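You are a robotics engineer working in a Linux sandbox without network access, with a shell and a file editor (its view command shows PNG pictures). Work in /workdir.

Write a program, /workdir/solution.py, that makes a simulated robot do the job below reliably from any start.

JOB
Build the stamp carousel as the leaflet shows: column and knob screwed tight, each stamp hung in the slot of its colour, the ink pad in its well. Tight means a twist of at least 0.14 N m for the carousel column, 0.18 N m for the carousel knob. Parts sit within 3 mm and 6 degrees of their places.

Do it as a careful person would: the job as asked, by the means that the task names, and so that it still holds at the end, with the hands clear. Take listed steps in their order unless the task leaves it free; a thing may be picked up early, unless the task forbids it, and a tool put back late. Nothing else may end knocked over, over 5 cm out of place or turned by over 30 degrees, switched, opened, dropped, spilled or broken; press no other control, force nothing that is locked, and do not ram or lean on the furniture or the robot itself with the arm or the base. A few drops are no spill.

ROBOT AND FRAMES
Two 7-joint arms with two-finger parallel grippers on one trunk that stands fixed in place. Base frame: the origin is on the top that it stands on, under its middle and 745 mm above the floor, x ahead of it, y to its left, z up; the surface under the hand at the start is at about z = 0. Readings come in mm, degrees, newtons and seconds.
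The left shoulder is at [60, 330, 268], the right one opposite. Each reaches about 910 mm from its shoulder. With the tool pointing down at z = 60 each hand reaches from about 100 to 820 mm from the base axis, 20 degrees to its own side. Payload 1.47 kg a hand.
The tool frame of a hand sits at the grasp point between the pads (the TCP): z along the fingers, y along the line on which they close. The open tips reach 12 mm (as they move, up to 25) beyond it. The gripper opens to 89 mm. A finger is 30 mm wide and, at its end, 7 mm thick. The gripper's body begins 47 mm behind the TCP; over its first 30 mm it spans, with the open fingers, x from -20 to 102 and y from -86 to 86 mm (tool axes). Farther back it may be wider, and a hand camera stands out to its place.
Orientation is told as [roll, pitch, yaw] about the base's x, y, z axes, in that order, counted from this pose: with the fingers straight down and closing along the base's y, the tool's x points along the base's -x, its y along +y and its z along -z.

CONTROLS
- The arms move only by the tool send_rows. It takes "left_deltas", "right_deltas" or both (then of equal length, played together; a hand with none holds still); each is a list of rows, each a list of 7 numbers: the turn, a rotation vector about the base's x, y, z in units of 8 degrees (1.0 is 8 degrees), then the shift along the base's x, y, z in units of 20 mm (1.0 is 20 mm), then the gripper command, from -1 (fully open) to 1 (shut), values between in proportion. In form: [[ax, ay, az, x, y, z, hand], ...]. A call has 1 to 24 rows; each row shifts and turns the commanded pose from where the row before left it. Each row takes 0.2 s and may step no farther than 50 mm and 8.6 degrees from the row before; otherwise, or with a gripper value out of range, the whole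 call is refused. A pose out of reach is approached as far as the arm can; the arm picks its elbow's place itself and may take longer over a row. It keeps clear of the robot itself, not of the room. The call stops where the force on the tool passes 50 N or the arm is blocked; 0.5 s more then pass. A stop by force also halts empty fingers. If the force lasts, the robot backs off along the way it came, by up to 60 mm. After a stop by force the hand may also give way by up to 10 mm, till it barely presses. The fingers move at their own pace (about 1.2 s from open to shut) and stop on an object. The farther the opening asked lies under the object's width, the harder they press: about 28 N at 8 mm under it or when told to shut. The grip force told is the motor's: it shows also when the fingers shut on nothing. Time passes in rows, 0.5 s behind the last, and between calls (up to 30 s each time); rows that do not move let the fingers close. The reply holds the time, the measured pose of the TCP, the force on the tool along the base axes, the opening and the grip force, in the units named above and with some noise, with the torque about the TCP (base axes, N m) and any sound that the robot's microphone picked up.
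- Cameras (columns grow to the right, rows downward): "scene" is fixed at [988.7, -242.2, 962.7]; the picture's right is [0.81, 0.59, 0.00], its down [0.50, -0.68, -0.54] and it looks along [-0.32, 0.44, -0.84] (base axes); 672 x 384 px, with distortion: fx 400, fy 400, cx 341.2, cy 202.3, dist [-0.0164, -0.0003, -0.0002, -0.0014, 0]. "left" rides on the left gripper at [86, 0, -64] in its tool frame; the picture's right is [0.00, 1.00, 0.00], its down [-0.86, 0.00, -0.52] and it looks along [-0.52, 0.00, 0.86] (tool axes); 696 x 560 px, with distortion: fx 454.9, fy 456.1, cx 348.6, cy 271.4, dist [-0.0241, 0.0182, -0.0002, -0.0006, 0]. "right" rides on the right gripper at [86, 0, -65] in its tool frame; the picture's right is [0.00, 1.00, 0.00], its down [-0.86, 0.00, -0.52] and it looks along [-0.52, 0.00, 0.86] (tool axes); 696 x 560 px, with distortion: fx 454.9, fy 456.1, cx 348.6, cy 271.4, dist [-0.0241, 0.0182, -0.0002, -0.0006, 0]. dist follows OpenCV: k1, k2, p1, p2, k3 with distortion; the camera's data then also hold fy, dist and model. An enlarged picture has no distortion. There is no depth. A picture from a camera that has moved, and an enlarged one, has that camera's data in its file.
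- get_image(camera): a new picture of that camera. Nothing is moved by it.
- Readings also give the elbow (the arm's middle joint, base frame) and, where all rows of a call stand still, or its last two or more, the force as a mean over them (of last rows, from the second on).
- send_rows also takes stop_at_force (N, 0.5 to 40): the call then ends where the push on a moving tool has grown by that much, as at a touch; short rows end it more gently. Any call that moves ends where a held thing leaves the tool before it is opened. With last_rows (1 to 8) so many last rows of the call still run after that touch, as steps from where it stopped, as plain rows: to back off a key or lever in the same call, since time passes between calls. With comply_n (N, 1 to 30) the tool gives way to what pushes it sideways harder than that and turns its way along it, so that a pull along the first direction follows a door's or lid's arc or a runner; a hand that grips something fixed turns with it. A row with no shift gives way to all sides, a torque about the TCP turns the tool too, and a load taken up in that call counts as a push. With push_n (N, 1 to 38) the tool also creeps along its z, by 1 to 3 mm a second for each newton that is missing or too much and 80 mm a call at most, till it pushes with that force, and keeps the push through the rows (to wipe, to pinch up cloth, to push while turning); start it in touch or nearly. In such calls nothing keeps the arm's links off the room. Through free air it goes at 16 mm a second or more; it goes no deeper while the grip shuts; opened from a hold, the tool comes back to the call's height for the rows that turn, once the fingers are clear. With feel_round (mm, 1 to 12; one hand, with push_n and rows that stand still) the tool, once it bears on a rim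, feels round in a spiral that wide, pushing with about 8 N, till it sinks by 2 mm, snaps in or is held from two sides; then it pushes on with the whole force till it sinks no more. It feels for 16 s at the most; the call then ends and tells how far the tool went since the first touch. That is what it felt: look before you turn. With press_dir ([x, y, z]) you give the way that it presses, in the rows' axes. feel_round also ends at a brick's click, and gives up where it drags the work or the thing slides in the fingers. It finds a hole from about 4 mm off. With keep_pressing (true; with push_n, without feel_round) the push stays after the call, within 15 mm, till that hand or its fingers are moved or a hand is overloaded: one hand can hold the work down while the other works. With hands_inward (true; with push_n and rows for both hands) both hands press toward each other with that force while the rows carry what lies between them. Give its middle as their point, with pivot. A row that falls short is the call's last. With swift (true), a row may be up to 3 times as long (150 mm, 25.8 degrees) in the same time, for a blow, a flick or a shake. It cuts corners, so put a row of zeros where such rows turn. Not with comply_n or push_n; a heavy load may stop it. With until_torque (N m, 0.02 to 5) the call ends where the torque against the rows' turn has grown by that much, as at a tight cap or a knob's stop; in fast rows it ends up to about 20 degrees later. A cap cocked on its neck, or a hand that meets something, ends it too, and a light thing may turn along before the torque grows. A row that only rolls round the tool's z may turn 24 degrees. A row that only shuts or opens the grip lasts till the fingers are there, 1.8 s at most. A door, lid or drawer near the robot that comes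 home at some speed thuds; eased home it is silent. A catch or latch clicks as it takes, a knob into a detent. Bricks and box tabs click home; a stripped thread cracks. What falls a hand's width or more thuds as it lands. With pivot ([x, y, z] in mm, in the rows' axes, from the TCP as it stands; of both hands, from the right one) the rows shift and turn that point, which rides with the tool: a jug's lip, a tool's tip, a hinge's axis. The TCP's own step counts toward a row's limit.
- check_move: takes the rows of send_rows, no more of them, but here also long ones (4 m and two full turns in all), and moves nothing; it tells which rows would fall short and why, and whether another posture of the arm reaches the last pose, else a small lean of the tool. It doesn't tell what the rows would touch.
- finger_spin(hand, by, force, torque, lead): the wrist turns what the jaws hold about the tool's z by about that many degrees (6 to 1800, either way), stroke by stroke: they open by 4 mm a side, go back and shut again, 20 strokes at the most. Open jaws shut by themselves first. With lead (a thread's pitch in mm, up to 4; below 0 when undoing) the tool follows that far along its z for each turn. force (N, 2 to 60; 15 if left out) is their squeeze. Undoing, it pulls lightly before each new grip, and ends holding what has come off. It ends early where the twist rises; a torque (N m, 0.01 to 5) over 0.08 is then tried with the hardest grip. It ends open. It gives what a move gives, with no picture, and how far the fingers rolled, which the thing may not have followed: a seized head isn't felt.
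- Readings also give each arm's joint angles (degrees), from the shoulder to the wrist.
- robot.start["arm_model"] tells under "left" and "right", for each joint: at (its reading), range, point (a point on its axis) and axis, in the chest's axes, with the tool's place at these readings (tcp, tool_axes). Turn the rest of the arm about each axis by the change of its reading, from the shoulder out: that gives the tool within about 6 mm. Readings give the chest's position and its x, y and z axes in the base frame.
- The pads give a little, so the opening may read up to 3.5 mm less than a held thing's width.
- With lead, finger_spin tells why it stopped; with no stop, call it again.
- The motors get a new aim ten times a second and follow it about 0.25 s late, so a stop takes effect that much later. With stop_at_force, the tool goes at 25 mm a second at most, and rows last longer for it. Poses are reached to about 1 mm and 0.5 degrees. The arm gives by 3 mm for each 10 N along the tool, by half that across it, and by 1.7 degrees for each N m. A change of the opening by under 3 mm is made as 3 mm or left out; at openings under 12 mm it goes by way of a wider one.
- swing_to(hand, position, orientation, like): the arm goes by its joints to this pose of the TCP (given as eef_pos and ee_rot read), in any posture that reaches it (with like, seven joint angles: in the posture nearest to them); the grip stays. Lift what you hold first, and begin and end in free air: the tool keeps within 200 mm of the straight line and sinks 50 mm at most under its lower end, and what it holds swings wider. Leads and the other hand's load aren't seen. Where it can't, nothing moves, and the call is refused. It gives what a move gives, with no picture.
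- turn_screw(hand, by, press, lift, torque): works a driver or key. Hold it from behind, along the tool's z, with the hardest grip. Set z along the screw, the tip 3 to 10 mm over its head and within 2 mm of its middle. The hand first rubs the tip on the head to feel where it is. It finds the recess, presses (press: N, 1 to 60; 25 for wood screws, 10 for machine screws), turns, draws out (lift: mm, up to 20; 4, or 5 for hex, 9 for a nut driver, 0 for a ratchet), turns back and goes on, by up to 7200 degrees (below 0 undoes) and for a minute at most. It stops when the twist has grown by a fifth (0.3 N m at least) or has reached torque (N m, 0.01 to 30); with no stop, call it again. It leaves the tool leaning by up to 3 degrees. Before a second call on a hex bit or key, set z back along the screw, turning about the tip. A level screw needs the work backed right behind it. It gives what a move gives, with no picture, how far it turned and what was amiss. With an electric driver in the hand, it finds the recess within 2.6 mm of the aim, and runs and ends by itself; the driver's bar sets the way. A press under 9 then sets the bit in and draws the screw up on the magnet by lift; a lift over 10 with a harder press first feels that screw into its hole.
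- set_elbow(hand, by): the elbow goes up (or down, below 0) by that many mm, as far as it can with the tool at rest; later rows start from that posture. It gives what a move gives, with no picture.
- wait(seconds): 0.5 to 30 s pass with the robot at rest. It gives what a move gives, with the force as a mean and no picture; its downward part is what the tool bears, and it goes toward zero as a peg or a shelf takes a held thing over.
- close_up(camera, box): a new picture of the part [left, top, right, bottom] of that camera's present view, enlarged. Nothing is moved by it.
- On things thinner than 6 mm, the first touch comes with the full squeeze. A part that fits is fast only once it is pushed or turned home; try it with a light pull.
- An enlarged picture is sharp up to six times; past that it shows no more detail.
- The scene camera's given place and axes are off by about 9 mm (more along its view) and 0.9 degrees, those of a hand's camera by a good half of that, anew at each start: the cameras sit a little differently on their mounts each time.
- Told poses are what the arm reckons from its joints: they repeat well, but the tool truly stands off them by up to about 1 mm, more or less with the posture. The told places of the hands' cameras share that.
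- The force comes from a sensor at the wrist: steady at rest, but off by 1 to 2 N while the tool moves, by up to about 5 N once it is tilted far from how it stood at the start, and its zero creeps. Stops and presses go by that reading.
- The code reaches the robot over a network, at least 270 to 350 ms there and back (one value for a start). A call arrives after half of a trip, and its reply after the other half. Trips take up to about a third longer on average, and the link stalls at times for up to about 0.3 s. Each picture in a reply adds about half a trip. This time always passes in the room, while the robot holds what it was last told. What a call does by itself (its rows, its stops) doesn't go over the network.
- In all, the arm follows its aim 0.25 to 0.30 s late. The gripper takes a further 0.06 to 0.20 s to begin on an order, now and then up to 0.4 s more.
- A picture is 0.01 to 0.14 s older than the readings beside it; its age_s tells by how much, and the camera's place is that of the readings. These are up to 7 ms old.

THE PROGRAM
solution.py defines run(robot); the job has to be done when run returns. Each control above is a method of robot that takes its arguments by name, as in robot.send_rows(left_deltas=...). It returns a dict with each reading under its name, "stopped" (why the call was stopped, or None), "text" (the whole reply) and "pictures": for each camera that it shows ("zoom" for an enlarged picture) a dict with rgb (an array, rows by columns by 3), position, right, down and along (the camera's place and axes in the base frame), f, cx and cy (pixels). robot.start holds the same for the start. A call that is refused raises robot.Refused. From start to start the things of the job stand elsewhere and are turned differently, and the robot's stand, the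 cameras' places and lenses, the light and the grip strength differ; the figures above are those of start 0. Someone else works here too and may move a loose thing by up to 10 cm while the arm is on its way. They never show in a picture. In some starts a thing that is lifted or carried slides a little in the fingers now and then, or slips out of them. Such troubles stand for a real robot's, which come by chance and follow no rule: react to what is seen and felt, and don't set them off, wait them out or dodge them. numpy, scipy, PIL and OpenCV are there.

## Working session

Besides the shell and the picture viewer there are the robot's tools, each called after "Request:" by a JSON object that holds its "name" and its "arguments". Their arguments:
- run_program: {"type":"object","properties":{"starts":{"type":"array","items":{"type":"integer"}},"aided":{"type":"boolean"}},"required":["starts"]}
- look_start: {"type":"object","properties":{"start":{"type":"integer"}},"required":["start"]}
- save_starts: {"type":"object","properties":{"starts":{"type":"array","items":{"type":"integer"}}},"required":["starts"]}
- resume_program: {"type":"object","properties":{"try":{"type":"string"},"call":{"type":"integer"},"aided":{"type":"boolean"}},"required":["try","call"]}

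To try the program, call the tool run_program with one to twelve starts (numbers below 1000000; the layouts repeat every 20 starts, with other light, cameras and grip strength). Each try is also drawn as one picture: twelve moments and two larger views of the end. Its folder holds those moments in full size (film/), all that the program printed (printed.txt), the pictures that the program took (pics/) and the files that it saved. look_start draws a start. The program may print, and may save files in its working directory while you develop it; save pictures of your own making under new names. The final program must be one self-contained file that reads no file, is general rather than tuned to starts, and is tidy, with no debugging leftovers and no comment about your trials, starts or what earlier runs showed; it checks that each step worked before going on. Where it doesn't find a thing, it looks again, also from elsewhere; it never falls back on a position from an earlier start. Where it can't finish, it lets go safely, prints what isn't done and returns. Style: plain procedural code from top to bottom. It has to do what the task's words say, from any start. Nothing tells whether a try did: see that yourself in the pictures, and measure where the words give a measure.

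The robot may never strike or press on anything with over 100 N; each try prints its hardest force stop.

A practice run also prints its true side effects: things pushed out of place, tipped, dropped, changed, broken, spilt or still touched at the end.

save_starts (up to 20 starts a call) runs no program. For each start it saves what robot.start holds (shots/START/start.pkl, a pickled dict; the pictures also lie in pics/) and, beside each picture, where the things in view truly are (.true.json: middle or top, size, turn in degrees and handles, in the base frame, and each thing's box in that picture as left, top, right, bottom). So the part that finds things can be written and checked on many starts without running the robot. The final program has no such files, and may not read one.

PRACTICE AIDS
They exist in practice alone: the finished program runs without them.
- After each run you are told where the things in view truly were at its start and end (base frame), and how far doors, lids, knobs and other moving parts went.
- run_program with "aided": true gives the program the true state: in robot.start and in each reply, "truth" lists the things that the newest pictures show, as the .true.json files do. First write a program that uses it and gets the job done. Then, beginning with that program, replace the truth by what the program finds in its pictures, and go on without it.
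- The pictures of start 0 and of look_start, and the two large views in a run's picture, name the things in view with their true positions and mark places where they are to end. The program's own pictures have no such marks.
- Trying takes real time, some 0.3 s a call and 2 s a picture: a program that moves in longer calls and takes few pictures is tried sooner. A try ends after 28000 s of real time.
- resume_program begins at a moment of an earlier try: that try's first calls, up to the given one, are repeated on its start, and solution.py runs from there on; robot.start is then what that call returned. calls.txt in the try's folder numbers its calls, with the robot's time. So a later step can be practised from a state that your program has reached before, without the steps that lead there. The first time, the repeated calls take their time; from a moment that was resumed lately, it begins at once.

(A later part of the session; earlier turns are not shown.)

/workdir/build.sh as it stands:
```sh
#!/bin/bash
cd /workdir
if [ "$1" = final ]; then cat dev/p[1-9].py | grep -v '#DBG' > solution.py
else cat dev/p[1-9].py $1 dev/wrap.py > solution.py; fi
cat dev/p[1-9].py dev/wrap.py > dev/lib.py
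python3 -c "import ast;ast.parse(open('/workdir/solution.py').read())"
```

```bash
cd /workdir && cat dev/p5.py
```

```text
# ---------------------------------------------------------------- looking round

LOOKOUTS = [("left", (540, 340, 330), -90), ("left", (550, 500, 320), 90), ("left", (540, 700, 320), -90),
            ("left", (560, 0, 300), -90), ("right", (540, -260, 300), 90), ("left", (540, 160, 330), 90),
            ("left", (600, 540, 300), 180), ("right", (620, -120, 300), 180), ("left", (620, 260, 300), 180)]


def look_from(hand, pos, yaw):
    state["jaws"][hand] = FULL_OPENING
    travel(hand, np.array(pos, float), tool_rot(yaw))
    return look(hand)


def viewpoint(hand, point, roll, height, side=0.0):
    """A position and yaw from which the hand's camera, at this roll of the wrist, sees a point."""
    yaw = bearing(point - SHOULDER[hand]) - 180.0 + roll
    pos = point + tool_rot(yaw) @ [0.4 * (height + 64.0) - 86.0, side, -height]
    return drawn_in(hand, pos, 0.0, 630.0 - 0.6 * max(pos[2] - 220.0, 0.0)), yaw


def hand_for(point):
    return min(SHOULDER, key=lambda hand: np.linalg.norm(point - SHOULDER[hand]) - 100.0 * (hand == "left"))


def locate(name):
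    """Looks for a thing whose place is not sure: round where it last was, then all over the table."""
    if name in things and name not in state["doubtful"]:
        return things[name]
    state["doubtful"].add(name)
    lookouts, views = LOOKOUTS, []
    if name in things:
        last = middle_of(things[name])
        near = [(hand_for(last), *viewpoint(hand_for(last), last, roll, 280.0)) for roll in (70.0, -70.0)]
        lookouts = near + sorted(LOOKOUTS, key=lambda lookout: np.linalg.norm(lookout[1] - last))
    for lookout in lookouts:
        views.append(look_from(*lookout))
        review(views[-1])
        if name not in state["doubtful"] or not find([name], views[-3:], least=0.5):
            return things[name]
    if find([name], views, least=0.33):
        raise Trouble(f"the {name} is nowhere to be seen")
    return things[name]


def calibrate(hand, name, stations):
    """Learns how the hand's camera sits on its mount, from views all round a thing."""
    for _ in range(3):
        thing = locate(name)
        views = [look_from(hand, *viewpoint(hand, middle_of(thing), *station)) for station in stations]
        fitted, match = fit(thing, views, (20, 12, 8, 4, 2, 1), (20, 20, 0.01), (0.01, 0.01, 5), calibrate=hand)
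        note("calibrated", hand, fitted, match, state["mount"][hand], against_truth(fitted))  #DBG
        if match > 0.7:
            accept(fitted)
            return views
        state["mount"][hand] = np.zeros(6)
        state["doubtful"].add(name)
    raise Trouble(f"the {hand} camera's views of the {name} do not agree")


def survey():
    """Calibrates both cameras, finds the parts and maps the table."""
    for hand in SHOULDER:
        shift(hand, UP * max(320.0 - tool_pose(hand)[0][2], 0.0))
    views = [look_from(*LOOKOUTS[0])]
    find(["base"], views)
    views += calibrate("left", "base", [(140, 270, 60), (47, 190, 60), (-46, 270, -60), (-139, 190, -60)])
    views += [look_from(*lookout) for lookout in LOOKOUTS[1:4]]
    find_leaflet(views)
    find(["wheel"], views)
    views += calibrate("right", "wheel", [(-110, 230), (0, 170), (110, 230)])
    views.append(look_from(*LOOKOUTS[4]))
    find([name for name in ("pad", *STAMPS, *STACK) if name not in things], views[5:] + views[1:5:2])
    state["ground"][:] = 0.0
    for view in views:
        map_ground(view)


# ---------------------------------------------------------------- gripping

# Where a part can be held: (from height, to height, width, how far the fingertips go past the middle).
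HOLDS = {"column": [(55, 95, 11.6, 13)], "ring": [(0, 8, 30, 3)], "wheel": [(6, 28, 24, 8)],
         "sleeve": [(0, 16, 20, 5)], "dish": [(0, 14, 58, 4)], "knob": [(20, 31, 27.4, 8.5), (0, 20, 13.2, 7)],
         "stamp": [(38, 59, 22, 7.5), (3, 13, 27.8, 5)], "pad": [(10, 20, 77, 3), (10, 20, 51, 3)]}
HOVER, LIFT, SPARE = 90.0, 75.0, 14.0  # spare: how much wider than a part the fingers are opened


def overlap(thing, hold, pos, rot):
    """How much of the line along which the pads would touch the thing lies on them."""
    low, high, width, _ = hold
    line = (thing["pos"] + np.arange(low + 0.5, high)[:, None] * thing["rot"][:, 2] - pos) @ rot
    return int(((np.abs(line[:, 0]) < 13.0) & (line[:, 2] < tip_length(width) - 2.0)).sum())


def surroundings(thing):
    """The obstacles round a thing, what the fingertips must stay above, and the table's roughness."""
    under = [name for name in things if name == "base" and lowest(thing) > BASE_TOP - 5.0]
    maps = obstacles(without=[thing["name"], *under])
    return maps, np.maximum(np.maximum(maps[..., 0] - 0.8, tops_of([thing])), lowest(thing)), roughness()


def make_grasp(thing, hand, hold, closing, lean, around):
    """The grasp that closes along about this direction, with the tool leaning about it."""
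    (low, high, width, depth), (maps, floor, rough), axis = hold, around, thing["rot"][:, 2]
    if abs(axis[2]) > 0.85:
        down, across = -axis * np.sign(axis[2]), unit(closing - (closing @ axis) * axis)
    else:
        down, across, depth = -UP, unit(np.cross(axis, UP)), max(depth, 8.0)
    if thing["kind"] == "pad":
        across = thing["rot"][:, int(width > 60.0)]
    across = across * np.sign(across @ closing)
    along = turn(across * lean) @ down
    rot = np.column_stack([np.cross(across, along), across, along])
    pos = on_axis(thing, (low + high) / 2) + along * (depth - tip_length(width))
    opening = min(width + SPARE, FULL_OPENING)
    fingers = np.vstack([pos + along * (tip_length(width) - tip_length(gap)) + hand_points(round(gap))[0] @ rot.T
                         for gap in (width + 10.0, opening)])
    rise = max((floor[cells(fingers)] + 1.0 - fingers[:, 2]).max(), 0.0)
    pos, low_tips = pos + UP * rise, fingers[fingers[:, 2] + rise < lowest(thing) + 12.0]
    contact = overlap(thing, hold, pos, rot)
    cost = IMPOSSIBLE if contact < 4 else pose_cost(
        hand, [pos, pos - along * HOVER / 3, pos - along * HOVER, pos + UP * LIFT], rot, opening, maps)
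    cost += (0.3 * max(7 - contact, 0) + 2.0 * HOLDS[thing["kind"]].index(hold) + 0.04 * abs(lean)
             + 4.0 * abs(across[2]) + 60.0 * rough[cells(low_tips)].max(initial=0.0)
             + 3.0 * sum(np.linalg.norm(turn_vector(rot @ failed.T)) % 180.0 < 35.0
                         for failed in state["failed"].get(thing["name"], [])))
    return {"hand": hand, "hold": hold, "lean": lean, "pos": pos, "rot": rot, "cost": cost,
            "held": dict(relative(thing, pos, rot), hand=hand, hold=hold)}


def grasps(thing, hands, holds, leans):
    """The possible grasps of a thing, the easiest first."""
    around, found = surroundings(thing), []
    for hold in holds:
        if thing["kind"] == "pad":
            closings = [sign * thing["rot"][:, int(hold[2] > 60.0)] for sign in (1, -1)]
        elif abs(thing["rot"][2, 2]) > 0.85:
            closings = [heading(angle) for angle in range(0, 360, 15)]
        else:
            closings = [sign * np.cross(thing["rot"][:, 2], UP) for sign in (1, -1)]
        found += [make_grasp(thing, hand, hold, closing, lean, around) for hand in hands
                  for closing in closings for lean in leans
                  if np.linalg.norm(flat(thing["pos"] - SHOULDER[hand])) < 860.0]
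    return sorted((grasp for grasp in found if grasp["cost"] < IMPOSSIBLE), key=lambda grasp: grasp["cost"])


def size_of(thing):
    return np.linalg.norm(corners_of(thing) - middle_of(thing), axis=1).max()


def approach(grasp):
    """Hovers before a grasp and looks; returns it corrected, or None if the thing is not as thought."""
    hand, name = grasp["hand"], grasp["held"]["name"]
    before = things[name]
    state["jaws"][hand] = min(grasp["hold"][2] + SPARE, FULL_OPENING)
    travel(hand, grasp["pos"] - grasp["rot"][:, 2] * HOVER, grasp["rot"])
    wide = look(hand)
    review(wide)
    thing = things[name]
    if np.linalg.norm(middle_of(thing) - middle_of(before)) > 15.0:
        return None
    thing, score = polish(thing, [look(hand, middle_of(thing), size_of(thing) + 10.0)], (3, 1.5, 0.7), enough=0.65)
    note("seen", thing, score, "was", before, against_truth(thing))  #DBG
    if score < 0.42:
        state["doubtful"].add(name)
        if find([name], [wide], least=0.5) or np.linalg.norm(things[name]["pos"] - before["pos"]) < 10.0:
            state["refuted"].setdefault(name, []).append(before["pos"])
            state["doubtful"].add(name)
        return None
    accept(thing)
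    if angle_between(thing["rot"][:, 2], before["rot"][:, 2]) > 20.0:
        return None
    better = make_grasp(thing, hand, grasp["hold"], grasp["rot"][:, 1], grasp["lean"], surroundings(thing))
    return better if better["cost"] < grasp["cost"] + 4.0 else None


def close_in(hand, pos, rot, way=45.0):
    """Moves along the fingers into a pose, feeling the last of the way; returns how far it fell short."""
    move(hand, pos - rot[:, 2] * way, rot)
    short = feel_along(hand, rot[:, 2] * way, force=5.0, step=4.0)
    if short:
        shift(hand, -rot[:, 2] * 2.0)
    return short


def grip(grasp):
    """Takes the thing with this grasp, and checks that it is between the fingers."""
    hand, hold, name = grasp["hand"], grasp["hold"], grasp["held"]["name"]
    short = close_in(hand, grasp["pos"], grasp["rot"])
    reached = overlap(things[name], hold, *tool_pose(hand)) >= 3
    if not reached or not -4.5 < set_jaws(hand, 0.0) - hold[2] < 2.5:
        note("missed", short, reached, reading(hand, "opening"))  #DBG
        state["failed"].setdefault(name, []).append(grasp["rot"])
        set_jaws(hand, hold[2] + SPARE)
        shift(hand, -grasp["rot"][:, 2] * (HOVER - short))
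        raise Trouble(f"the fingers did not get hold of the {name}")
    note("gripped", name, short, reading(hand, "opening"), reading(hand, "grip_force"))  #DBG
    state["held"] = dict(relative(things[name], *tool_pose(hand)), hand=hand, hold=hold, origin=things.pop(name))


def held_thing():
    """The held part where it now is; it must still be between the fingers."""
    held = state["held"]
    if reading(held["hand"], "opening") < held["hold"][2] - 5.0:
        raise Trouble(f"the {held['name']} slipped out of the fingers")
    return in_room(held, *tool_pose(held["hand"]))


def measure_held(view, blockers=()):
    """Measures how the part now sits in the fingers, as it may have slid or swung there."""
    thing, (pos, rot) = held_thing(), view["tool"]
    low, high = thing["hold"][:2]
    best = (thing, 0.0)
    for slide, swung in [(0, 0), (4, 0), (0, 9), (0, -9), (8, 0), (4, 9), (4, -9), (2, 20), (2, -20), (13, 0)]:
        start = moved(thing, -UP * slide, rot[:, 1] * swung, about=on_axis(thing, (low + high) / 2))
        best = max(best, fit(start, [view], (3, 1.5, 0.6), (3, 1, 2), (1, 5, 3), rot, blockers), key=by_score)
        if best[1] > 0.66:
            break
    note("held", relative(best[0], pos, rot), best[1], "was", state["held"], against_truth(best[0]))  #DBG
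    if best[1] < 0.4:
        raise Trouble(f"the {thing['name']} is not seen in the fingers")
    state["held"] = relative(best[0], pos, rot)


def let_go(spare=SPARE):
    thing = held_thing()
    set_jaws(thing["hand"], thing["hold"][2] + spare)
    state["held"] = None
    things[thing["name"]] = new_thing(thing["name"], thing["pos"], thing["rot"])
    shift(thing["hand"], UP * 20.0, 7.0)
    shift(thing["hand"], UP * (LIFT - 20.0))


# ---------------------------------------------------------------- setting things down

def levelled(up, yaw):
    """The tool's orientation at this yaw in which a direction of its own frame points up."""
    return turn(UP * yaw) @ turn(swing(TOOL_DOWN @ up, UP)) @ TOOL_DOWN


def free_spots(hand, radius, maps):
    """Clear and even spots on the table that the left hand reaches well, as (cost, point)."""
    taken = (maps[..., 0] > 0.0).astype(np.float32)
    reach = {side: np.linalg.norm(GRID - SHOULDER[side][:2], axis=-1) for side in SHOULDER}
    cost = (300.0 * cv2.dilate(roughness(), disc(radius + 8.0)) + 300.0 * cv2.blur(roughness(), (int(radius) + 1,) * 2)
            + 0.015 * np.maximum(np.abs(reach["left"] - 520.0) - 50.0, 0.0) + 4.0 * cv2.blur(taken, (70, 70))
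            + IMPOSSIBLE * (cv2.dilate(taken, disc(radius + 4.0)) + (reach["left"] > 670.0) + (reach[hand] > 690.0)))
    for point in state["bad spots"]:
        cost += 10.0 * (np.linalg.norm(GRID - point[:2], axis=-1) < 40.0)
    spots = []
    while len(spots) < 8 and cost.min() < IMPOSSIBLE:
        point = GRID.reshape(-1, 2)[cost.argmin()]
        spots.append((float(cost.min()), np.array([*point, 0.0])))
        cost[np.linalg.norm(GRID - point, axis=-1) < 35.0] = IMPOSSIBLE
    return spots


def resting_pose(held, rot, spot):
    """Where the tool stands when the held part touches the table at a spot, and the part there."""
    thing = in_room(held, np.zeros(3), rot)
    pos = spot - flat(middle_of(thing)) - UP * lowest(thing)
    return pos, moved(thing, pos)


def plan_rest(held):
    """The best way to set the held part down: upright if the hand can turn it so, else on its side."""
    hand, axis, maps = held["hand"], held["rot"][:, 2], obstacles(without=[held["name"]])
    side = unit(np.cross([0.0, 1.0, 0.0], axis))
    opening = min(held["hold"][2] + SPARE, FULL_OPENING)
    for lying, up in enumerate([axis, -side * np.sign(side[2])][:1 + (held["kind"] in OTHER_RESTS)]):
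        pos, thing = resting_pose(held, levelled(up, 0.0), np.zeros(3))
        drop = -(pos + hand_points(round(held["hold"][2]))[0] @ levelled(up, 0.0).T)[:, 2].min()
        if angle_between(up, -UP) > 56.0 or drop > 8.0:
            continue
        plans = []
        for spot_cost, spot in free_spots(hand, np.linalg.norm(corners_of(thing)[:, :2], axis=1).max(), maps):
            for yaw in range(0, 360, 20):
                rot = levelled(up, yaw)
                pos, thing = resting_pose(held, rot, spot)
                cost = pose_cost(hand, [pos, pos + UP * (BOARD_TOP + LIFT)], rot, opening, maps)
                plans.append({"cost": cost + spot_cost + 0.4 * max(drop + 1.0, 0.0) + 0.04 * angle_between(up, -UP),
                              "rot": rot, "spot": spot, "thing": thing})
        plans = sorted((plan for plan in plans if plan["cost"] < IMPOSSIBLE), key=lambda plan: plan["cost"])
        if lying:
            plans = [dict(plan, cost=plan["cost"] + 10.0 + raising_cost(plan["thing"], hand)) for plan in plans[:24]]
        best = min(plans, key=lambda plan: plan["cost"], default={"cost": IMPOSSIBLE})
        if best["cost"] < IMPOSSIBLE:
            return best
    return {"cost": IMPOSSIBLE}


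def raising_cost(thing, hand):
    """How hard it will be to grip a lying part so that the hand can stand it up."""
    options = grasps(thing, sorted({hand, "left"}), HOLDS[thing["kind"]][:1], (-45, 45))
    return min((grasp["cost"] for grasp in options if grasp["held"]["rot"][2, 2] < -0.6), default=IMPOSSIBLE)


def set_down():
    """Sets the held part down gently on a free spot."""
    hand = state["held"]["hand"]
    for _ in range(4):
        plan = plan_rest(state["held"])
        if plan["cost"] >= IMPOSSIBLE:
            break
        note("rest", plan["thing"], plan["cost"], yaw_and_lean(plan["rot"]))  #DBG
        travel(hand, resting_pose(state["held"], plan["rot"], plan["spot"])[0] + UP * (BOARD_TOP + LIFT), plan["rot"])
        planned = held_thing()
        measure_held(look(hand, middle_of(planned), size_of(planned) + 12.0))
        rot = turn(swing(held_thing()["rot"][:, 2], plan["thing"]["rot"][:, 2])) @ plan["rot"]
        if np.linalg.norm(turn_vector(rot @ plan["rot"].T)) > 8.0:
            continue
        move(hand, resting_pose(state["held"], rot, plan["spot"])[0] + UP * 34.0, rot)
        touched = feel_along(hand, -UP * 41.0, enough=BOARD_TOP + 9.0)
        note("touch", touched, held_thing(), reading(hand, "wrist_force"))  #DBG
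        if touched and lowest(held_thing()) < BOARD_TOP + 9.0:
            return let_go()
        state["bad spots"].append(plan["spot"])
        shift(hand, UP * LIFT)
    raise Trouble(f"there is no place to set the {state['held']['name']} down")


def plan_relay(thing):
    """The grasp, of either hand, that best brings a part nearer or nearer to upright."""
    options = grasps(thing, SHOULDER, HOLDS[thing["kind"]], (0, -15, 15, -25, 25, -35, 35, -45, 45, -55, 55))
    rests, best = {}, (None, IMPOSSIBLE)
    for grasp in options:
        key = (grasp["hand"], grasp["hold"], *np.round(grasp["held"]["rot"][:, 2], 1))
        if key not in rests and len(rests) < 12 and grasp["cost"] < best[1]:
            rests[key] = plan_rest(grasp["held"])["cost"]
            best = min(best, (grasp, grasp["cost"] + rests[key]), key=by_score)
    return best[0]
```

```bash
cd /workdir && cat dev/p6.py dev/p9.py dev/wrap.py
```

```text
# ---------------------------------------------------------------- the parts' places

# The stack in the leaflet's order: height of each part's seat, and where it first comes to bear.
STACK = {"column": (18.0, 23.0), "ring": (68.0, 68.0), "wheel": (76.0, 76.0),
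         "sleeve": (104.0, 104.0), "dish": (121.0, 121.0), "knob": (125.0, 131.0)}
STAMPS = [f"{colour} stamp" for colour in COLOURS]
COLUMN_TOP, WELL_FLOOR = 137.0, 12.0
HANG_DEPTH, ENTRY_RADIUS, ENTRY_RISE = 33.0, 97.0, 11.0  # a stamp's foot is this far below the wheel
THREADS = {"column": (1.25, 0.14), "knob": (1.0, 0.18)}  # pitch, and the twist that counts as tight


def place_of(name):
    """The part as it is to end."""
    base = things["base"]
    if name in STAMPS:
        wheel, rot = things["wheel"], turn(UP * 45.0 * STAMPS.index(name))
        pos = wheel["pos"] + wheel["rot"] @ rot[:, 0] * HANG_RADIUS - UP * HANG_DEPTH
        return new_thing(name, pos, turn(UP * bearing(wheel["rot"] @ rot[:, 0])))
    spot = [*WELL, WELL_FLOOR] if name == "pad" else [*STUD, STACK[name][0]]
    return new_thing(name, base["pos"] + base["rot"] @ spot, base["rot"])


def way_in(place):
    """Where a part hovers, and any other points that it passes, on the way to its place."""
    if place["kind"] == "stamp":
        entry = place["pos"] + place["rot"][:, 0] * (ENTRY_RADIUS - HANG_RADIUS) + UP * ENTRY_RISE
        return [entry + UP * 55.0, entry, place["pos"], place["pos"] + UP * LIFT]
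    top = {"column": STUD_TOP, "pad": BASE_TOP}.get(place["name"], COLUMN_TOP)
    return [flat(place["pos"]) + UP * (top + 22.0), place["pos"]]


def placing_rots(held, place):
    """The tool's orientations in which the held part stands as its place needs."""
    up, yaw = held["rot"][:, 2], bearing(place["rot"][:, 0])
    if held["kind"] in ("wheel", "pad"):
        yaw -= bearing(levelled(up, 0.0) @ held["rot"][:, 0])
    step = {"wheel": 360, "pad": 180, "stamp": 180}.get(held["kind"], 20)
    return [levelled(up, yaw + more) for more in range(0, 360, step)]


def plan_placing(held, place, maps):
    """The easiest orientation of the tool for putting the held part in its place, with its cost."""
    return min(((rot, pose_cost("left", [point - rot @ held["pos"] for point in way_in(place)], rot,
                                min(held["hold"][2] + SPARE, FULL_OPENING), maps))
                for rot in placing_rots(held, place)), key=by_score)


def obstacles_for(name):
    """The obstacles on a part's way in, without those that it is made to pass closely."""
    close = [] if name == "pad" else ["wheel", *STAMPS] if name in STAMPS else STACK
    return obstacles(without=[name, "base", *(other for other in state["placed"] if other in close)])


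def plan_fetch(thing):
    """A grasp with which the left hand can put the part straight into its place, if there is one."""
    if tilt_of(thing) > 25.0:
        return None
    place, maps, best = place_of(thing["name"]), obstacles_for(thing["name"]), (None, 14.0)
    for grasp in grasps(thing, ["left"], HOLDS[thing["kind"]][:1], (0, -12, 12, -20, 20))[:30]:
        cost = grasp["cost"] + 0.08 * abs(grasp["lean"])
        if cost < best[1]:
            best = min(best, (grasp, cost + plan_placing(grasp["held"], place, maps)[1]), key=by_score)
    return best[0]


def fetch(name):
    """Gets the part into the left hand, first bringing it nearer or standing it up if need be."""
    for _ in range(10):
        thing = locate(name)
        direct = plan_fetch(thing)
        grasp = direct or plan_relay(thing)
        if not grasp:
            state["doubtful"].add(name)
            raise Trouble(f"the hands cannot get at the {name}")
        note("plan", name, "direct" if direct else "relay", grasp["hand"], grasp["hold"], grasp["lean"], grasp["cost"], grasp["pos"], yaw_and_lean(grasp["rot"]))  #DBG
        grasp = approach(grasp)
        if grasp:
            grip(grasp)
            shift(grasp["hand"], UP * 30.0, 10.0)
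            held_thing()
            shift(grasp["hand"], UP * (LIFT - 30.0))
            held_thing()
            if direct:
                return
            set_down()
    raise Trouble(f"the {name} could not be brought into the left hand")


# ---------------------------------------------------------------- putting parts in place

def built(but=None):
    return [things[name] for name in state["placed"] if name != but]


def check_base(view, blockers):
    base, match = fit(things["base"], [view], (4, 2, 1), (4, 4, 0.01), (0.01, 0.01, 1), blockers=blockers)
    note("base", base, match, base["pos"] - things["base"]["pos"])  #DBG
    if match < 0.4:
        state["doubtful"].add("base")
        raise Trouble("the base is not where it was")
    if np.linalg.norm(base["pos"] - things["base"]["pos"]) > 1.5:
        accept(base)


def check_wheel(view, blockers):
    """Measures how the wheel is turned and tilted, as it is free to do both a little."""
    wheel, match = fit(things["wheel"], [view], (4, 2, 0.8), (0.5, 0.5, 0.1), (0.7, 0.7, 4), blockers=blockers)
    note("wheel", wheel, match, against_truth(wheel))  #DBG
    if match < 0.4:
        state["doubtful"].add("base")
        raise Trouble("the wheel is not where it was")
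    things["wheel"] = wheel


def sight_place(name):
    """Measures the held part and its place, in one picture if it can show both; returns the place."""
    thing = held_thing()
    if name in ("column", "pad"):
        check_base(look("left"), [thing, *built()])
    if name in STAMPS:
        view = look("left", (middle_of(thing) + on_axis(place_of(name), HANG_DEPTH)) / 2, 68.0)
    else:
        view = look("left", middle_of(thing) - UP * 12.0 * (name in STACK), size_of(thing) + 20.0)
    measure_held(view, built())
    if name in STAMPS:
        check_wheel(view, [held_thing(), *built("wheel")])
    place = place_of(name)
    if name in ("ring", "sleeve", "dish", "knob"):
        column, match = fit(things["column"], [view], (2, 1, 0.5), (2, 2, 0.1), (0.1, 0.1, 3),
                            blockers=[held_thing(), *built("column")])
        note("column", column, match, column["pos"] - place["pos"])  #DBG
        if match < 0.3:
            check_base(look("left"), [thing, *built()])
        else:
            place["pos"][:2] = column["pos"][:2]
    return place


def line_up(name, stage):
    """Brings the held part to a point of its way in, measuring again until it is true to it."""
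    for _ in range(3):
        place = sight_place(name)
        here, here_rot = tool_pose("left")
        rot = levelled(state["held"]["rot"][:, 2], yaw_and_lean(here_rot)[0])
        if state["held"]["kind"] in ("wheel", "pad", "stamp"):
            rot = min(placing_rots(state["held"], place), key=lambda option: np.linalg.norm(option - here_rot))
        pos = way_in(place)[stage] - rot @ state["held"]["pos"]
        move("left", pos, rot, 6.0)
        if np.linalg.norm(flat(pos - here)) < 3.0 and np.linalg.norm(turn_vector(rot @ here_rot.T)) < 3.5:
            return place
    raise Trouble(f"the {name} does not line up with its place")


def hover_with(name):
    place = place_of(name)
    rot, cost = plan_placing(state["held"], place, obstacles_for(name))
    if cost >= IMPOSSIBLE:
        raise Trouble(f"the way to the {name}'s place is not free")
    travel("left", way_in(place)[0] - rot @ state["held"]["pos"], rot)
    return line_up(name, 0)


def lower_into_place(name):
    """Lowers the held part onto its seat, feeling for the hole, and lets go once it bears there."""
    hover_with(name)
    seat = WELL_FLOOR if name == "pad" else STACK[name][1]
    for _ in range(4):
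        touched = feel_along("left", UP * (seat - 4.5 - held_thing()["pos"][2]), enough=7.0)
        gap = held_thing()["pos"][2] - seat
        note("lowered", touched, gap, reading("left", "wrist_force"), against_truth(held_thing()))  #DBG
        if gap < 2.5:
            break
        stand_still("left", 4, push_n=8, feel_round=3, press_dir=[0, 0, -1])
    if gap > 2.5 or not (touched or reading("left", "wrist_force")[2] > 3.0):
        state["doubtful"].add("base")
        raise Trouble(f"the {name} does not come to bear on its seat")
    let_go(12.0)


def slide_into_slot(name):
    """Slides the held stamp's neck along its slot; it backs out again if it meets anything."""
    for _ in range(3):
        place = line_up(name, 1)
        start = tool_pose("left")
        short = feel_along("left", flat(place["pos"] - held_thing()["pos"]), force=5.0, step=3.0, enough=2.0)
        note("slid", short, held_thing(), place)  #DBG
        if short < 2.0:
            return
        move("left", *start, 6.0)
    raise Trouble(f"the {name} does not go into its slot")


def lower_stamp(name):
    """Turns the wheel back to the leaflet's position by the held stamp, and lets that hang."""
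    hub = things["wheel"]["pos"]
    astray = wrap(bearing(things["base"]["rot"][:, 0]) - bearing(things["wheel"]["rot"][:, 0]))
    if 2.5 < abs(astray) < 25.0:
        turn_about("left", hub, astray)
        for other in ("wheel", *(stamp for stamp in STAMPS if stamp in state["placed"])):
            things[other] = moved(things[other], turned=UP * astray, about=hub)
    touched = feel_along("left", UP * (place_of(name)["pos"][2] - 1.0 - held_thing()["pos"][2]), force=3.0, enough=4.0)
    note("hung", touched, held_thing(), place_of(name), reading("left", "wrist_force"))  #DBG
    let_go(7.0)


def hang(name):
    place = hover_with(name)
    if feel_along("left", way_in(place)[1] - held_thing()["pos"], force=5.0, step=5.0) > 2.0:
        raise Trouble(f"something is in the {name}'s way")
    slide_into_slot(name)
    lower_stamp(name)


def seen_in_place(name, view):
    """Whether the view shows the part in its place; a threaded one may still stand high."""
    place, blockers = place_of(name), built(name)
    heights = sorted(set(STACK[name])) if name in THREADS else [place["pos"][2]]
    thing, match = max((fit(moved(place, UP * (height - place["pos"][2])), [view], (2.5, 1.2, 0.6), 2, (2, 2, 4),
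                            blockers=blockers) for height in heights), key=by_score)
    miss = np.hypot(np.linalg.norm(flat(thing["pos"] - place["pos"])),
                    thing["pos"][2] - np.clip(thing["pos"][2], heights[0], heights[-1]))
    note("in place?", thing, match, colour_match(thing, view), miss, thing["pos"] - place["pos"], against_truth(thing))  #DBG
    if match < 0.45 or colour_match(thing, view) < 0.25 or miss > 2.8 or tilt_of(thing) > 5.0:
        return False
    accept(thing if name in ("wheel", *STAMPS) else dict(place, pos=np.append(place["pos"][:2], thing["pos"][2])))
    return True


def is_in_place(name, hovering):
    """Looks at the part's place, from where the hand hovers and, failing that, from other sides."""
    place = place_of(name)
    point, half = middle_of(place), size_of(place) + 14.0
    if hovering and seen_in_place(name, look("left", point, half)):
        return True
    for roll in (0.0, 100.0, -100.0):
        pos, yaw = viewpoint("left", point, roll, 230.0 - point[2])
        travel("left", pos, tool_rot(yaw))
        if seen_in_place(name, look("left", point, half)):
            return True
    return False


# ---------------------------------------------------------------- screwing

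def twist_about(point):
    """The moment on the left tool about the plumb line through a point (N m)."""
    lever = (tool_pose("left")[0] - point) / 1000.0
    return (reading("left", "moment") + np.cross(lever, reading("left", "wrist_force")))[2]


def roll(angle, **options):
    count = int(np.ceil(abs(angle) / 22.0))
    step = -tool_pose("left")[1][:, 2] * angle / count
    return send("left", [(step, np.zeros(3))] * count, **options)


def run_in(name):
    """Turns a threaded part down, stroke by stroke, until it is snug."""
    thing, (low, high, width, depth), pitch = things[name], HOLDS[name][0], THREADS[name][0]
    pos = on_axis(thing, (low + high) / 2 - depth + tip_length(width))
    rot = tool_rot(bearing(pos - SHOULDER["left"]) - 180.0 + 140.0)
    state["jaws"]["left"] = width + SPARE
    travel("left", pos + UP * LIFT, rot)
    if close_in("left", pos, rot) > 3.0:
        raise Trouble(f"the fingers do not get round the {name}")
    for _ in range(14):
        rest = twist_about(pos)
        if abs(set_jaws("left", width - (8.0 if name == "column" else 3.0)) - width) > 4.0:
            raise Trouble(f"the {name} is not between the fingers")
        shift("left", -UP * pitch * 0.75)
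        turned, twist = 0.0, 0.0
        while turned < 265.0 and twist < 0.05:
            before = reading("left", "joint angles")[6]
            roll(turned - 280.0, until_torque=0.14)
            stand_still("left", 2)
            turned, twist = turned + max(before - reading("left", "joint angles")[6], 20.0), twist_about(pos) - rest
            note("stroke", turned, twist, tool_pose("left")[0], reading("left", "wrist_force"), truth_of(name))  #DBG
        set_jaws("left", width + 10.0)
        if twist >= 0.05:
            return
        roll(wrap(bearing(rot[:, 0]) - bearing(tool_pose("left")[1][:, 0]) - turned) + turned)
    raise Trouble(f"the {name} does not get snug")


def tighten(name):
    """Grips a snug part where it is widest and twists it in small steps; returns the twist reached."""
    axis, need = place_of(name)["pos"], THREADS[name][1]
    width = 2 * max(tube[3] for tube in TUBES[name])
    if name == "column":
        shift("left", UP * LIFT)
        maps = obstacles(without=["base", "column"])
        rots = [turn(UP * yaw) @ tool_rot(0.0, (0.0, 30.0, 0.0)) for yaw in range(0, 360, 15)]
        rot = min(rots, key=lambda rot: max(pose_cost(
            "left", [axis + UP * 36.0 - option[:, 2] * back for back in (14.0, 14.0 + HOVER)], option, width + SPARE, maps)
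            for option in (rot, turn(-UP * 45.0) @ rot)))
        state["jaws"]["left"] = width + SPARE
        travel("left", axis + UP * 36.0 - rot[:, 2] * (14.0 + HOVER), rot)
        if close_in("left", axis + UP * 36.0 - rot[:, 2] * 14.0, rot, 60.0) > 3.0:
            raise Trouble("the fingers do not get round the column's foot")
    elif reading("left", "joint angles")[6] < -90.0:
        roll(90.0)
    stand_still("left", 3)
    rest, twists = twist_about(axis), [0.0]
    set_jaws("left", 0.0)
    while max(twists) < need + 0.08 and len(twists) < 15 and max(twists[-4:]) >= max(twists):
        turn_about("left", axis, -3.0)
        twists.append(twist_about(axis) - rest)
    set_jaws("left", width + SPARE)
    stand_still("left", 3)
    note("twists", np.array(twists) * 100, "rest", rest, twist_about(axis), truth_of(name))  #DBG
    shift("left", -tool_pose("left")[1][:, 2] * HOVER)
    return max(twists)


def screw_tight(name):
    run_in(name)
    twist = tighten(name)
    if not is_in_place(name, True) or things[name]["pos"][2] > STACK[name][0] + 2.5:
        raise Trouble(f"the {name} is not screwed down")
    if twist < THREADS[name][1] + 0.02:
        raise Trouble(f"the {name} is not tight")
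    things[name] = place_of(name)


# ---------------------------------------------------------------- the job

def recover():
    """After a trouble: gets the hands clear, and sets down what is still held."""
    held = state["held"]
    if held and reading(held["hand"], "opening") < held["hold"][2] - 5.0:
        things[held["name"]], state["held"] = held["origin"], None
        state["doubtful"].add(held["name"])
    for hand in state["at work"]:
        if not state["held"]:
            set_jaws(hand, max(reading(hand, "opening") + 8.0, state["jaws"][hand]))
        pos, rot = tool_pose(hand)
        heights = [height for height in range(0, 160, 10) if posture(hand, pos + UP * height, rot)]
        shift(hand, UP * min(max(heights, default=0.0), max(240.0 - pos[2], 0.0)), 12.0)
    if state["held"]:
        set_down()


def do_step(name):
    """Puts one part in its place and checks it, starting over after a trouble; tells whether it did."""
    for attempt in range(6):
        try:
            if attempt:
                recover()
            locate("base")
            if not (name in state["tried"] and is_in_place(name, False)):
                state["placed"].discard(name)
                state["tried"].discard(name)
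                fetch(name)
                state["tried"].add(name)
                (hang if name in STAMPS else lower_into_place)(name)
                state["doubtful"].add(name)
                if not is_in_place(name, True):
                    raise Trouble(f"the {name} is not seen in its place")
            state["placed"].add(name)
            if name in THREADS:
                screw_tight(name)
            return True
        except Trouble as trouble:
            note("TROUBLE", trouble)  #DBG
            print(f"{name}: {trouble}")
    state["placed"].discard(name)
    return False


def ease_of(name):
    """Stamps that stand upright and near come first: that clears room for the others."""
    thing = things.get(name)
    return np.linalg.norm(thing["pos"] - SHOULDER["left"]) + 10.0 * tilt_of(thing) if thing else np.inf


def build():
    survey()
    if all(do_step(name) for name in STACK):
        for name in sorted(STAMPS, key=ease_of):
            do_step(name)
        do_step("pad")


def begin(robot):
    things.clear()
    state.update({
        "robot": robot, "readings": robot.start, "gain": {}, "held": None,
        "jaws": dict.fromkeys(SHOULDER, FULL_OPENING), "mount": {hand: np.zeros(6) for hand in SHOULDER},
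        "ground": np.zeros((*GRID.shape[:2], 4), np.float32), "at work": set(SHOULDER),
        "placed": set(), "tried": set(), "doubtful": set(), "refuted": {}, "failed": {}, "bad spots": []})


def run(robot):
    begin(robot)
    try:
        build()
    except Trouble as trouble:
        print(trouble)
    park("left")
    missing = [name for name in (*STACK, *STAMPS, "pad") if name not in state["placed"]]
    print(f"Not done: {', '.join(missing)}." if missing else "The carousel is built.")

# ---- development wrapper
import time as _time, pickle as _pickle, traceback as _tb, base64 as _b64
_out = [None]
def _fmt(a):
    if isinstance(a, (float, np.floating)): return '%.2f' % a
    if isinstance(a, np.ndarray): return '[' + ' '.join('%.1f' % x for x in a.ravel()) + ']'
    if isinstance(a, (list, tuple)): return '[' + ' '.join(_fmt(x) for x in a) + ']'
    if isinstance(a, dict) and 'kind' in a: return '<%s %s t%.1f>%.0f y%.1f>' % (a['name'], _fmt(a['pos']), tilt_of(a), bearing(a['rot'][:, 2]), bearing(a['rot'][:, 0]))
    return str(a)
def note(*a):
    s = '%d %.0fs ' % (state.get('ncall', 0), state['readings']['time'] if 'readings' in state else 0) + ' '.join(_fmt(x) for x in a)
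    if _out[0]: _out[0].write(s + '\n')
    elif state.get('verbose'): print(s)
_order = order
_SKIP = ('robot', 'readings', 'log', 'snaps', 'truth', 'ground', 'grounds')
def restore():
    import zlib; a, b, g = _pickle.loads(zlib.decompress(_b64.b64decode(SNAP))); state.update(a); things.clear(); things.update(b)
    state['ground'] = np.dstack([cv2.resize(x.astype(np.float32), GRID.shape[1::-1], interpolation=cv2.INTER_NEAREST) for x in g])
def order(name, **k):
    state['snaps'].setdefault(state['ncall'], _pickle.dumps(({a: b for a, b in state.items() if a not in _SKIP}, things)))
    r = _order(name, **k); state['ncall'] = state.get('ncall', 0) + 1
    rd = state['readings']
    state['log'].append((name, k, {a: b for a, b in rd.items() if a not in ('pictures', 'truth')}, r.get('truth'),
                         {c: {a: b for a, b in p.items() if a != 'rgb'} for c, p in r.get('pictures', {}).items()}))
    if r.get('truth'): state['truth'].update({t['name']: t for t in r['truth']})
    ex = [l for l in r['text'].split('\n') if not l.startswith(('left_', 'right_', 'chest', 'time', 'left joints', 'right joints', 'taken', 'stops so', 'hardest')) and 'times; it has' not in l]
    if ex: note('   >>', name, ' | '.join(ex)[:600])
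    return r
def truth(n): return next(t for k, t in state['truth'].items() if n in k)
_run = run
def run(robot):
    _out[0] = open('out.txt', 'w', buffering=1); t = _time.time(); c = _time.process_time()
    state['log'] = []; state['ncall'] = 0; state['snaps'] = {}; state['truth'] = {x['name']: x for x in robot.start.get('truth') or []}
    try:
        if 'main' in globals(): begin(robot); main()
        else: _run(robot)
    except Exception:
        note('CRASH', _tb.format_exc()); print(_tb.format_exc()[-300:])
    note('real', _time.time() - t, 'cpu', _time.process_time() - c)
    state['snaps'].setdefault(state['ncall'], _pickle.dumps(({a: b for a, b in state.items() if a not in _SKIP}, things)))
    _pickle.dump({'snaps': state['snaps'], 'log': state['log'], 'mount': state.get('mount'), 'gain': state.get('gain'), 'things': things, 'ground': state.get('ground')}, open('log.pkl', 'wb'))
_TN = {'base': 'carousel base', 'pad': 'pad tin'}
def truth_of(n):
    k = _TN.get(n) or (n.split()[0] + ' office' if 'stamp' in n else n)
    t = next((t for a, t in state.get('truth', {}).items() if k in a), None)
    return '' if t is None else 'T%s y%s t%s' % (t['centre'], t['yaw'], t['tilt'])
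def against_truth(th):
    n = th['name']; k = _TN.get(n) or (n.split()[0] + ' office' if 'stamp' in n else n)
    t = next((t for a, t in state.get('truth', {}).items() if k in a), None)
    if t is None: return ''
    return 'E%s t%s y%s' % (_fmt(on_axis(th, t['size'][2] / 2) - t['centre']), t['tilt'], t['yaw'])
```

```bash
cd /workdir && cat dev/off.py dev/t15.py dev/t14.py snap.py; ls runs | tail -5; ls runs/$(ls runs | tail -1)
```

```text
"""Offline helpers: replay pictures of a run into views."""
import sys, pickle, glob, os, json, numpy as np, cv2
sys.path.insert(0, '/workdir/dev')
import lib
from lib import *
from PIL import Image
class FakeRobot:
    start = {'time': 0}
    class Refused(Exception): pass
begin(FakeRobot)
def load_run(d, only=None):
    L = pickle.load(open(d + '/log.pkl', 'rb'))
    state.update(gain={}, mount={'left': np.zeros(6), 'right': np.zeros(6)}, truth={}, log=[])
    views = []; T = {}
    files = [f for f in sorted(glob.glob(d + '/pics/*.png'), key=lambda f: int(os.path.basename(f).split('_')[0])) if not os.path.basename(f).startswith('000')]
    for i, (name, k, rd, tr, pics) in enumerate(L['log']):
        if tr: 
            for t in tr: T.setdefault(t['name'], t)
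        if name in ('get_image', 'close_up'):
            for c, p in pics.items():
                f = files.pop(0); assert f.endswith(c + '.png'), (f, c)
                if only is not None and (i + 1) not in only and k['camera'] in state['gain']: continue
                state['readings'] = rd
                v = make_view(k['camera'], dict(p, rgb=np.array(Image.open(f).convert('RGB'))))
                v['n'] = i + 1; v['zoom'] = c == 'zoom'; v['truth'] = {t['name']: t for t in tr or []}
                views.append(v)
    return L, views, T
KIND = {'carousel base': 'base', 'column': 'column', 'ring': 'ring', 'wheel': 'wheel', 'sleeve': 'sleeve', 'dish': 'dish', 'knob': 'knob', 'office': 'stamp', 'pad tin': 'pad'}
def short(name):
    k = next(v for a, v in KIND.items() if a in name)
    return name.split()[0] + ' stamp' if k == 'stamp' else k
def true_thing(t):
    k = next(v for a, v in KIND.items() if a in t['name'])
    R = turn(UP * t['yaw'])
    if t['tilt'] > 150: R = turn([180, 0, 0])
    return new_thing(short(t['name']), np.array(t['centre']) - R[:, 2] * t['size'][2] / 2, R)
def draw(view, ths, crop=None, scale=1.0, blockers=()):
    im = np.clip(view['rgb'], 0, 255).astype(np.uint8)
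    im = (255 * (im / 255.) ** 0.8).astype(np.uint8)
    o = np.zeros(2)
    if crop is not None:
        c = project(view, crop[0]); r = crop[1] / pixel_size(view, crop[0]); scale = crop[2] / (2 * r); o = c - r
        M = np.array([[scale, 0, -o[0] * scale], [0, scale, -o[1] * scale]]); im = cv2.warpAffine(im, M, (crop[2], crop[2]), flags=cv2.INTER_CUBIC)
    elif scale != 1:
        M = np.array([[scale, 0, 0], [0, scale, 0.]]); im = cv2.warpAffine(im, M, (int(im.shape[1] * scale), int(im.shape[0] * scale)), flags=cv2.INTER_CUBIC)
    for th in ths:
        p, d = visible_edges(th, view, 1.5, blockers); p = th['pos'] + p @ th['rot'].T
        for q in (project(view, p) - o) * scale:
            if 0 <= q[0] < im.shape[1] - 1 and 0 <= q[1] < im.shape[0] - 1: im[int(round(q[1])), int(round(q[0]))] = (0, 255, 255)
    return im
def sheet(ims, f, cols=4):
    h = max(i.shape[0] for i in ims); w = max(i.shape[1] for i in ims); rows = (len(ims) + cols - 1) // cols
    S = np.zeros((rows * h, cols * w, 3), np.uint8)
    for k, i in enumerate(ims): S[k // cols * h:k // cols * h + i.shape[0], k % cols * w:k % cols * w + i.shape[1]] = i
    Image.fromarray(S).save(f)
F = lib._fmt

LAY = pickle.load(open('/workdir/dev/layouts.pkl', 'rb'))
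NAMES = ['base', 'wheel', 'pad'] + [c + ' stamp' for c in COLOURS] + ['knob', 'ring', 'sleeve', 'dish', 'column']
def err(th, t):
    c = th['pos'] + th['rot'][:, 2] * t['size'][2] / 2 if th['kind'] != 'stamp' else on_axis(th, 30)
    if th['kind'] == 'base': c = on_axis(th, 16)
    return c - t['centre'], tilt_of(th) - t['tilt']
MOUNT = pickle.load(open('/workdir/dev/mount008.pkl', 'rb'))
def wide(s):
    f = '/tmp/w%d.pkl' % s
    if not os.path.exists(f):
        L, V, T = load_run('/workdir/runs/008_start%d' % s); V = [v for v in V if not v['zoom']]
        for v in V: v['rgb'] = v['rgb'].astype(np.float16)
        pickle.dump(V, open(f, 'wb'))
    V = pickle.load(open(f, 'rb'))
    for v in V: v['rgb'] = v['rgb'].astype(np.float32)
    state['mount'] = MOUNT[s]; things.clear()
    return V
def u8(x): return (255 * (np.clip(x, 0, 255) / 255.) ** 0.8).astype(np.uint8)
from off import *
import time
state['verbose']=0
for s in map(int,sys.argv[1:]):
    T,G=pickle.load(open('/workdir/dev/found%d.pkl'%s,'rb')); begin(FakeRobot); things.update(T); state['ground']=G
    out=[]
    for n in list(STACK)+sorted(STAMPS,key=ease_of)+['pad']:
        t0=time.time(); line=n[:4]+':'
        for k in range(4):
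            g=plan_fetch(things[n])
            if g: line+=' D%d(%.1f+%.1f)'%(g['lean'],g['cost'],plan_placing(g['held'],place_of(n),obstacles_for(n))[1]); break
            g=plan_relay(things[n])
            if not g: line+=' FAIL'; break
            r=plan_rest(g['held']); line+=' %s h%d l%d(%.1f)->%s t%d(%.1f)'%(g['hand'][0],HOLDS[things[n]['kind']].index(g['hold']),g['lean'],g['cost'],r['spot'][:2].astype(int),tilt_of(r['thing']),r['cost'])
            th=r['thing']; things[n]=new_thing(n,th['pos']+UP*8,th['rot'])
        things[n]=place_of(n); state['placed'].add(n)
        out.append(line+(' [%.0fs]'%(time.time()-t0) if time.time()-t0>4 else ''))
    print(s,' | '.join(out),flush=True)
from off import *
for s in map(int,sys.argv[1:]):
    V=wide(s); W=[V[i] for i in (5,7,11,12,13,1,2)]; A=[V[i] for i in (4,5,6,7,8,11,12,13,1,2)]
    things['base']=best_pose('base',V[4:7],[(0,0)])[0]
    find_leaflet(A); find(NAMES[1:],W); state['ground']=0
    for v in A: map_ground(v)
    pickle.dump((dict(things),state['ground']),open('/workdir/dev/found%d.pkl'%s,'wb'))
import sys,pickle,base64,zlib,numpy as np
L=pickle.load(open('/workdir/runs/%s/log.pkl'%sys.argv[1],'rb')); n=int(sys.argv[2])
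a,b=pickle.loads(L['snaps'][n]); g=[x[::2,::2].astype(np.float16) for x in np.moveaxis(L['ground'],-1,0)]
print('SNAP=%r'%base64.b64encode(zlib.compress(pickle.dumps((a,b,g)))).decode())
014_start19
015_start19
016_start19
017_start19
018_start0
calls.txt
film
film.png
log.pkl
out.txt
pics
printed.txt
solution.py
```

View /workdir/start0/pics/000_scene.png

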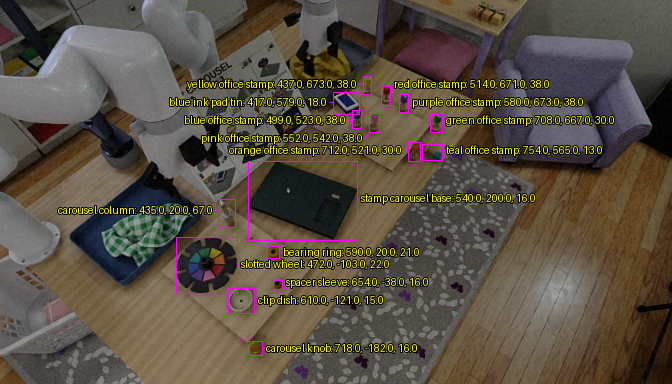

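```bash
cd /workdir && ./build.sh && wc -l solution.py
```

```text
1752 solution.py
```

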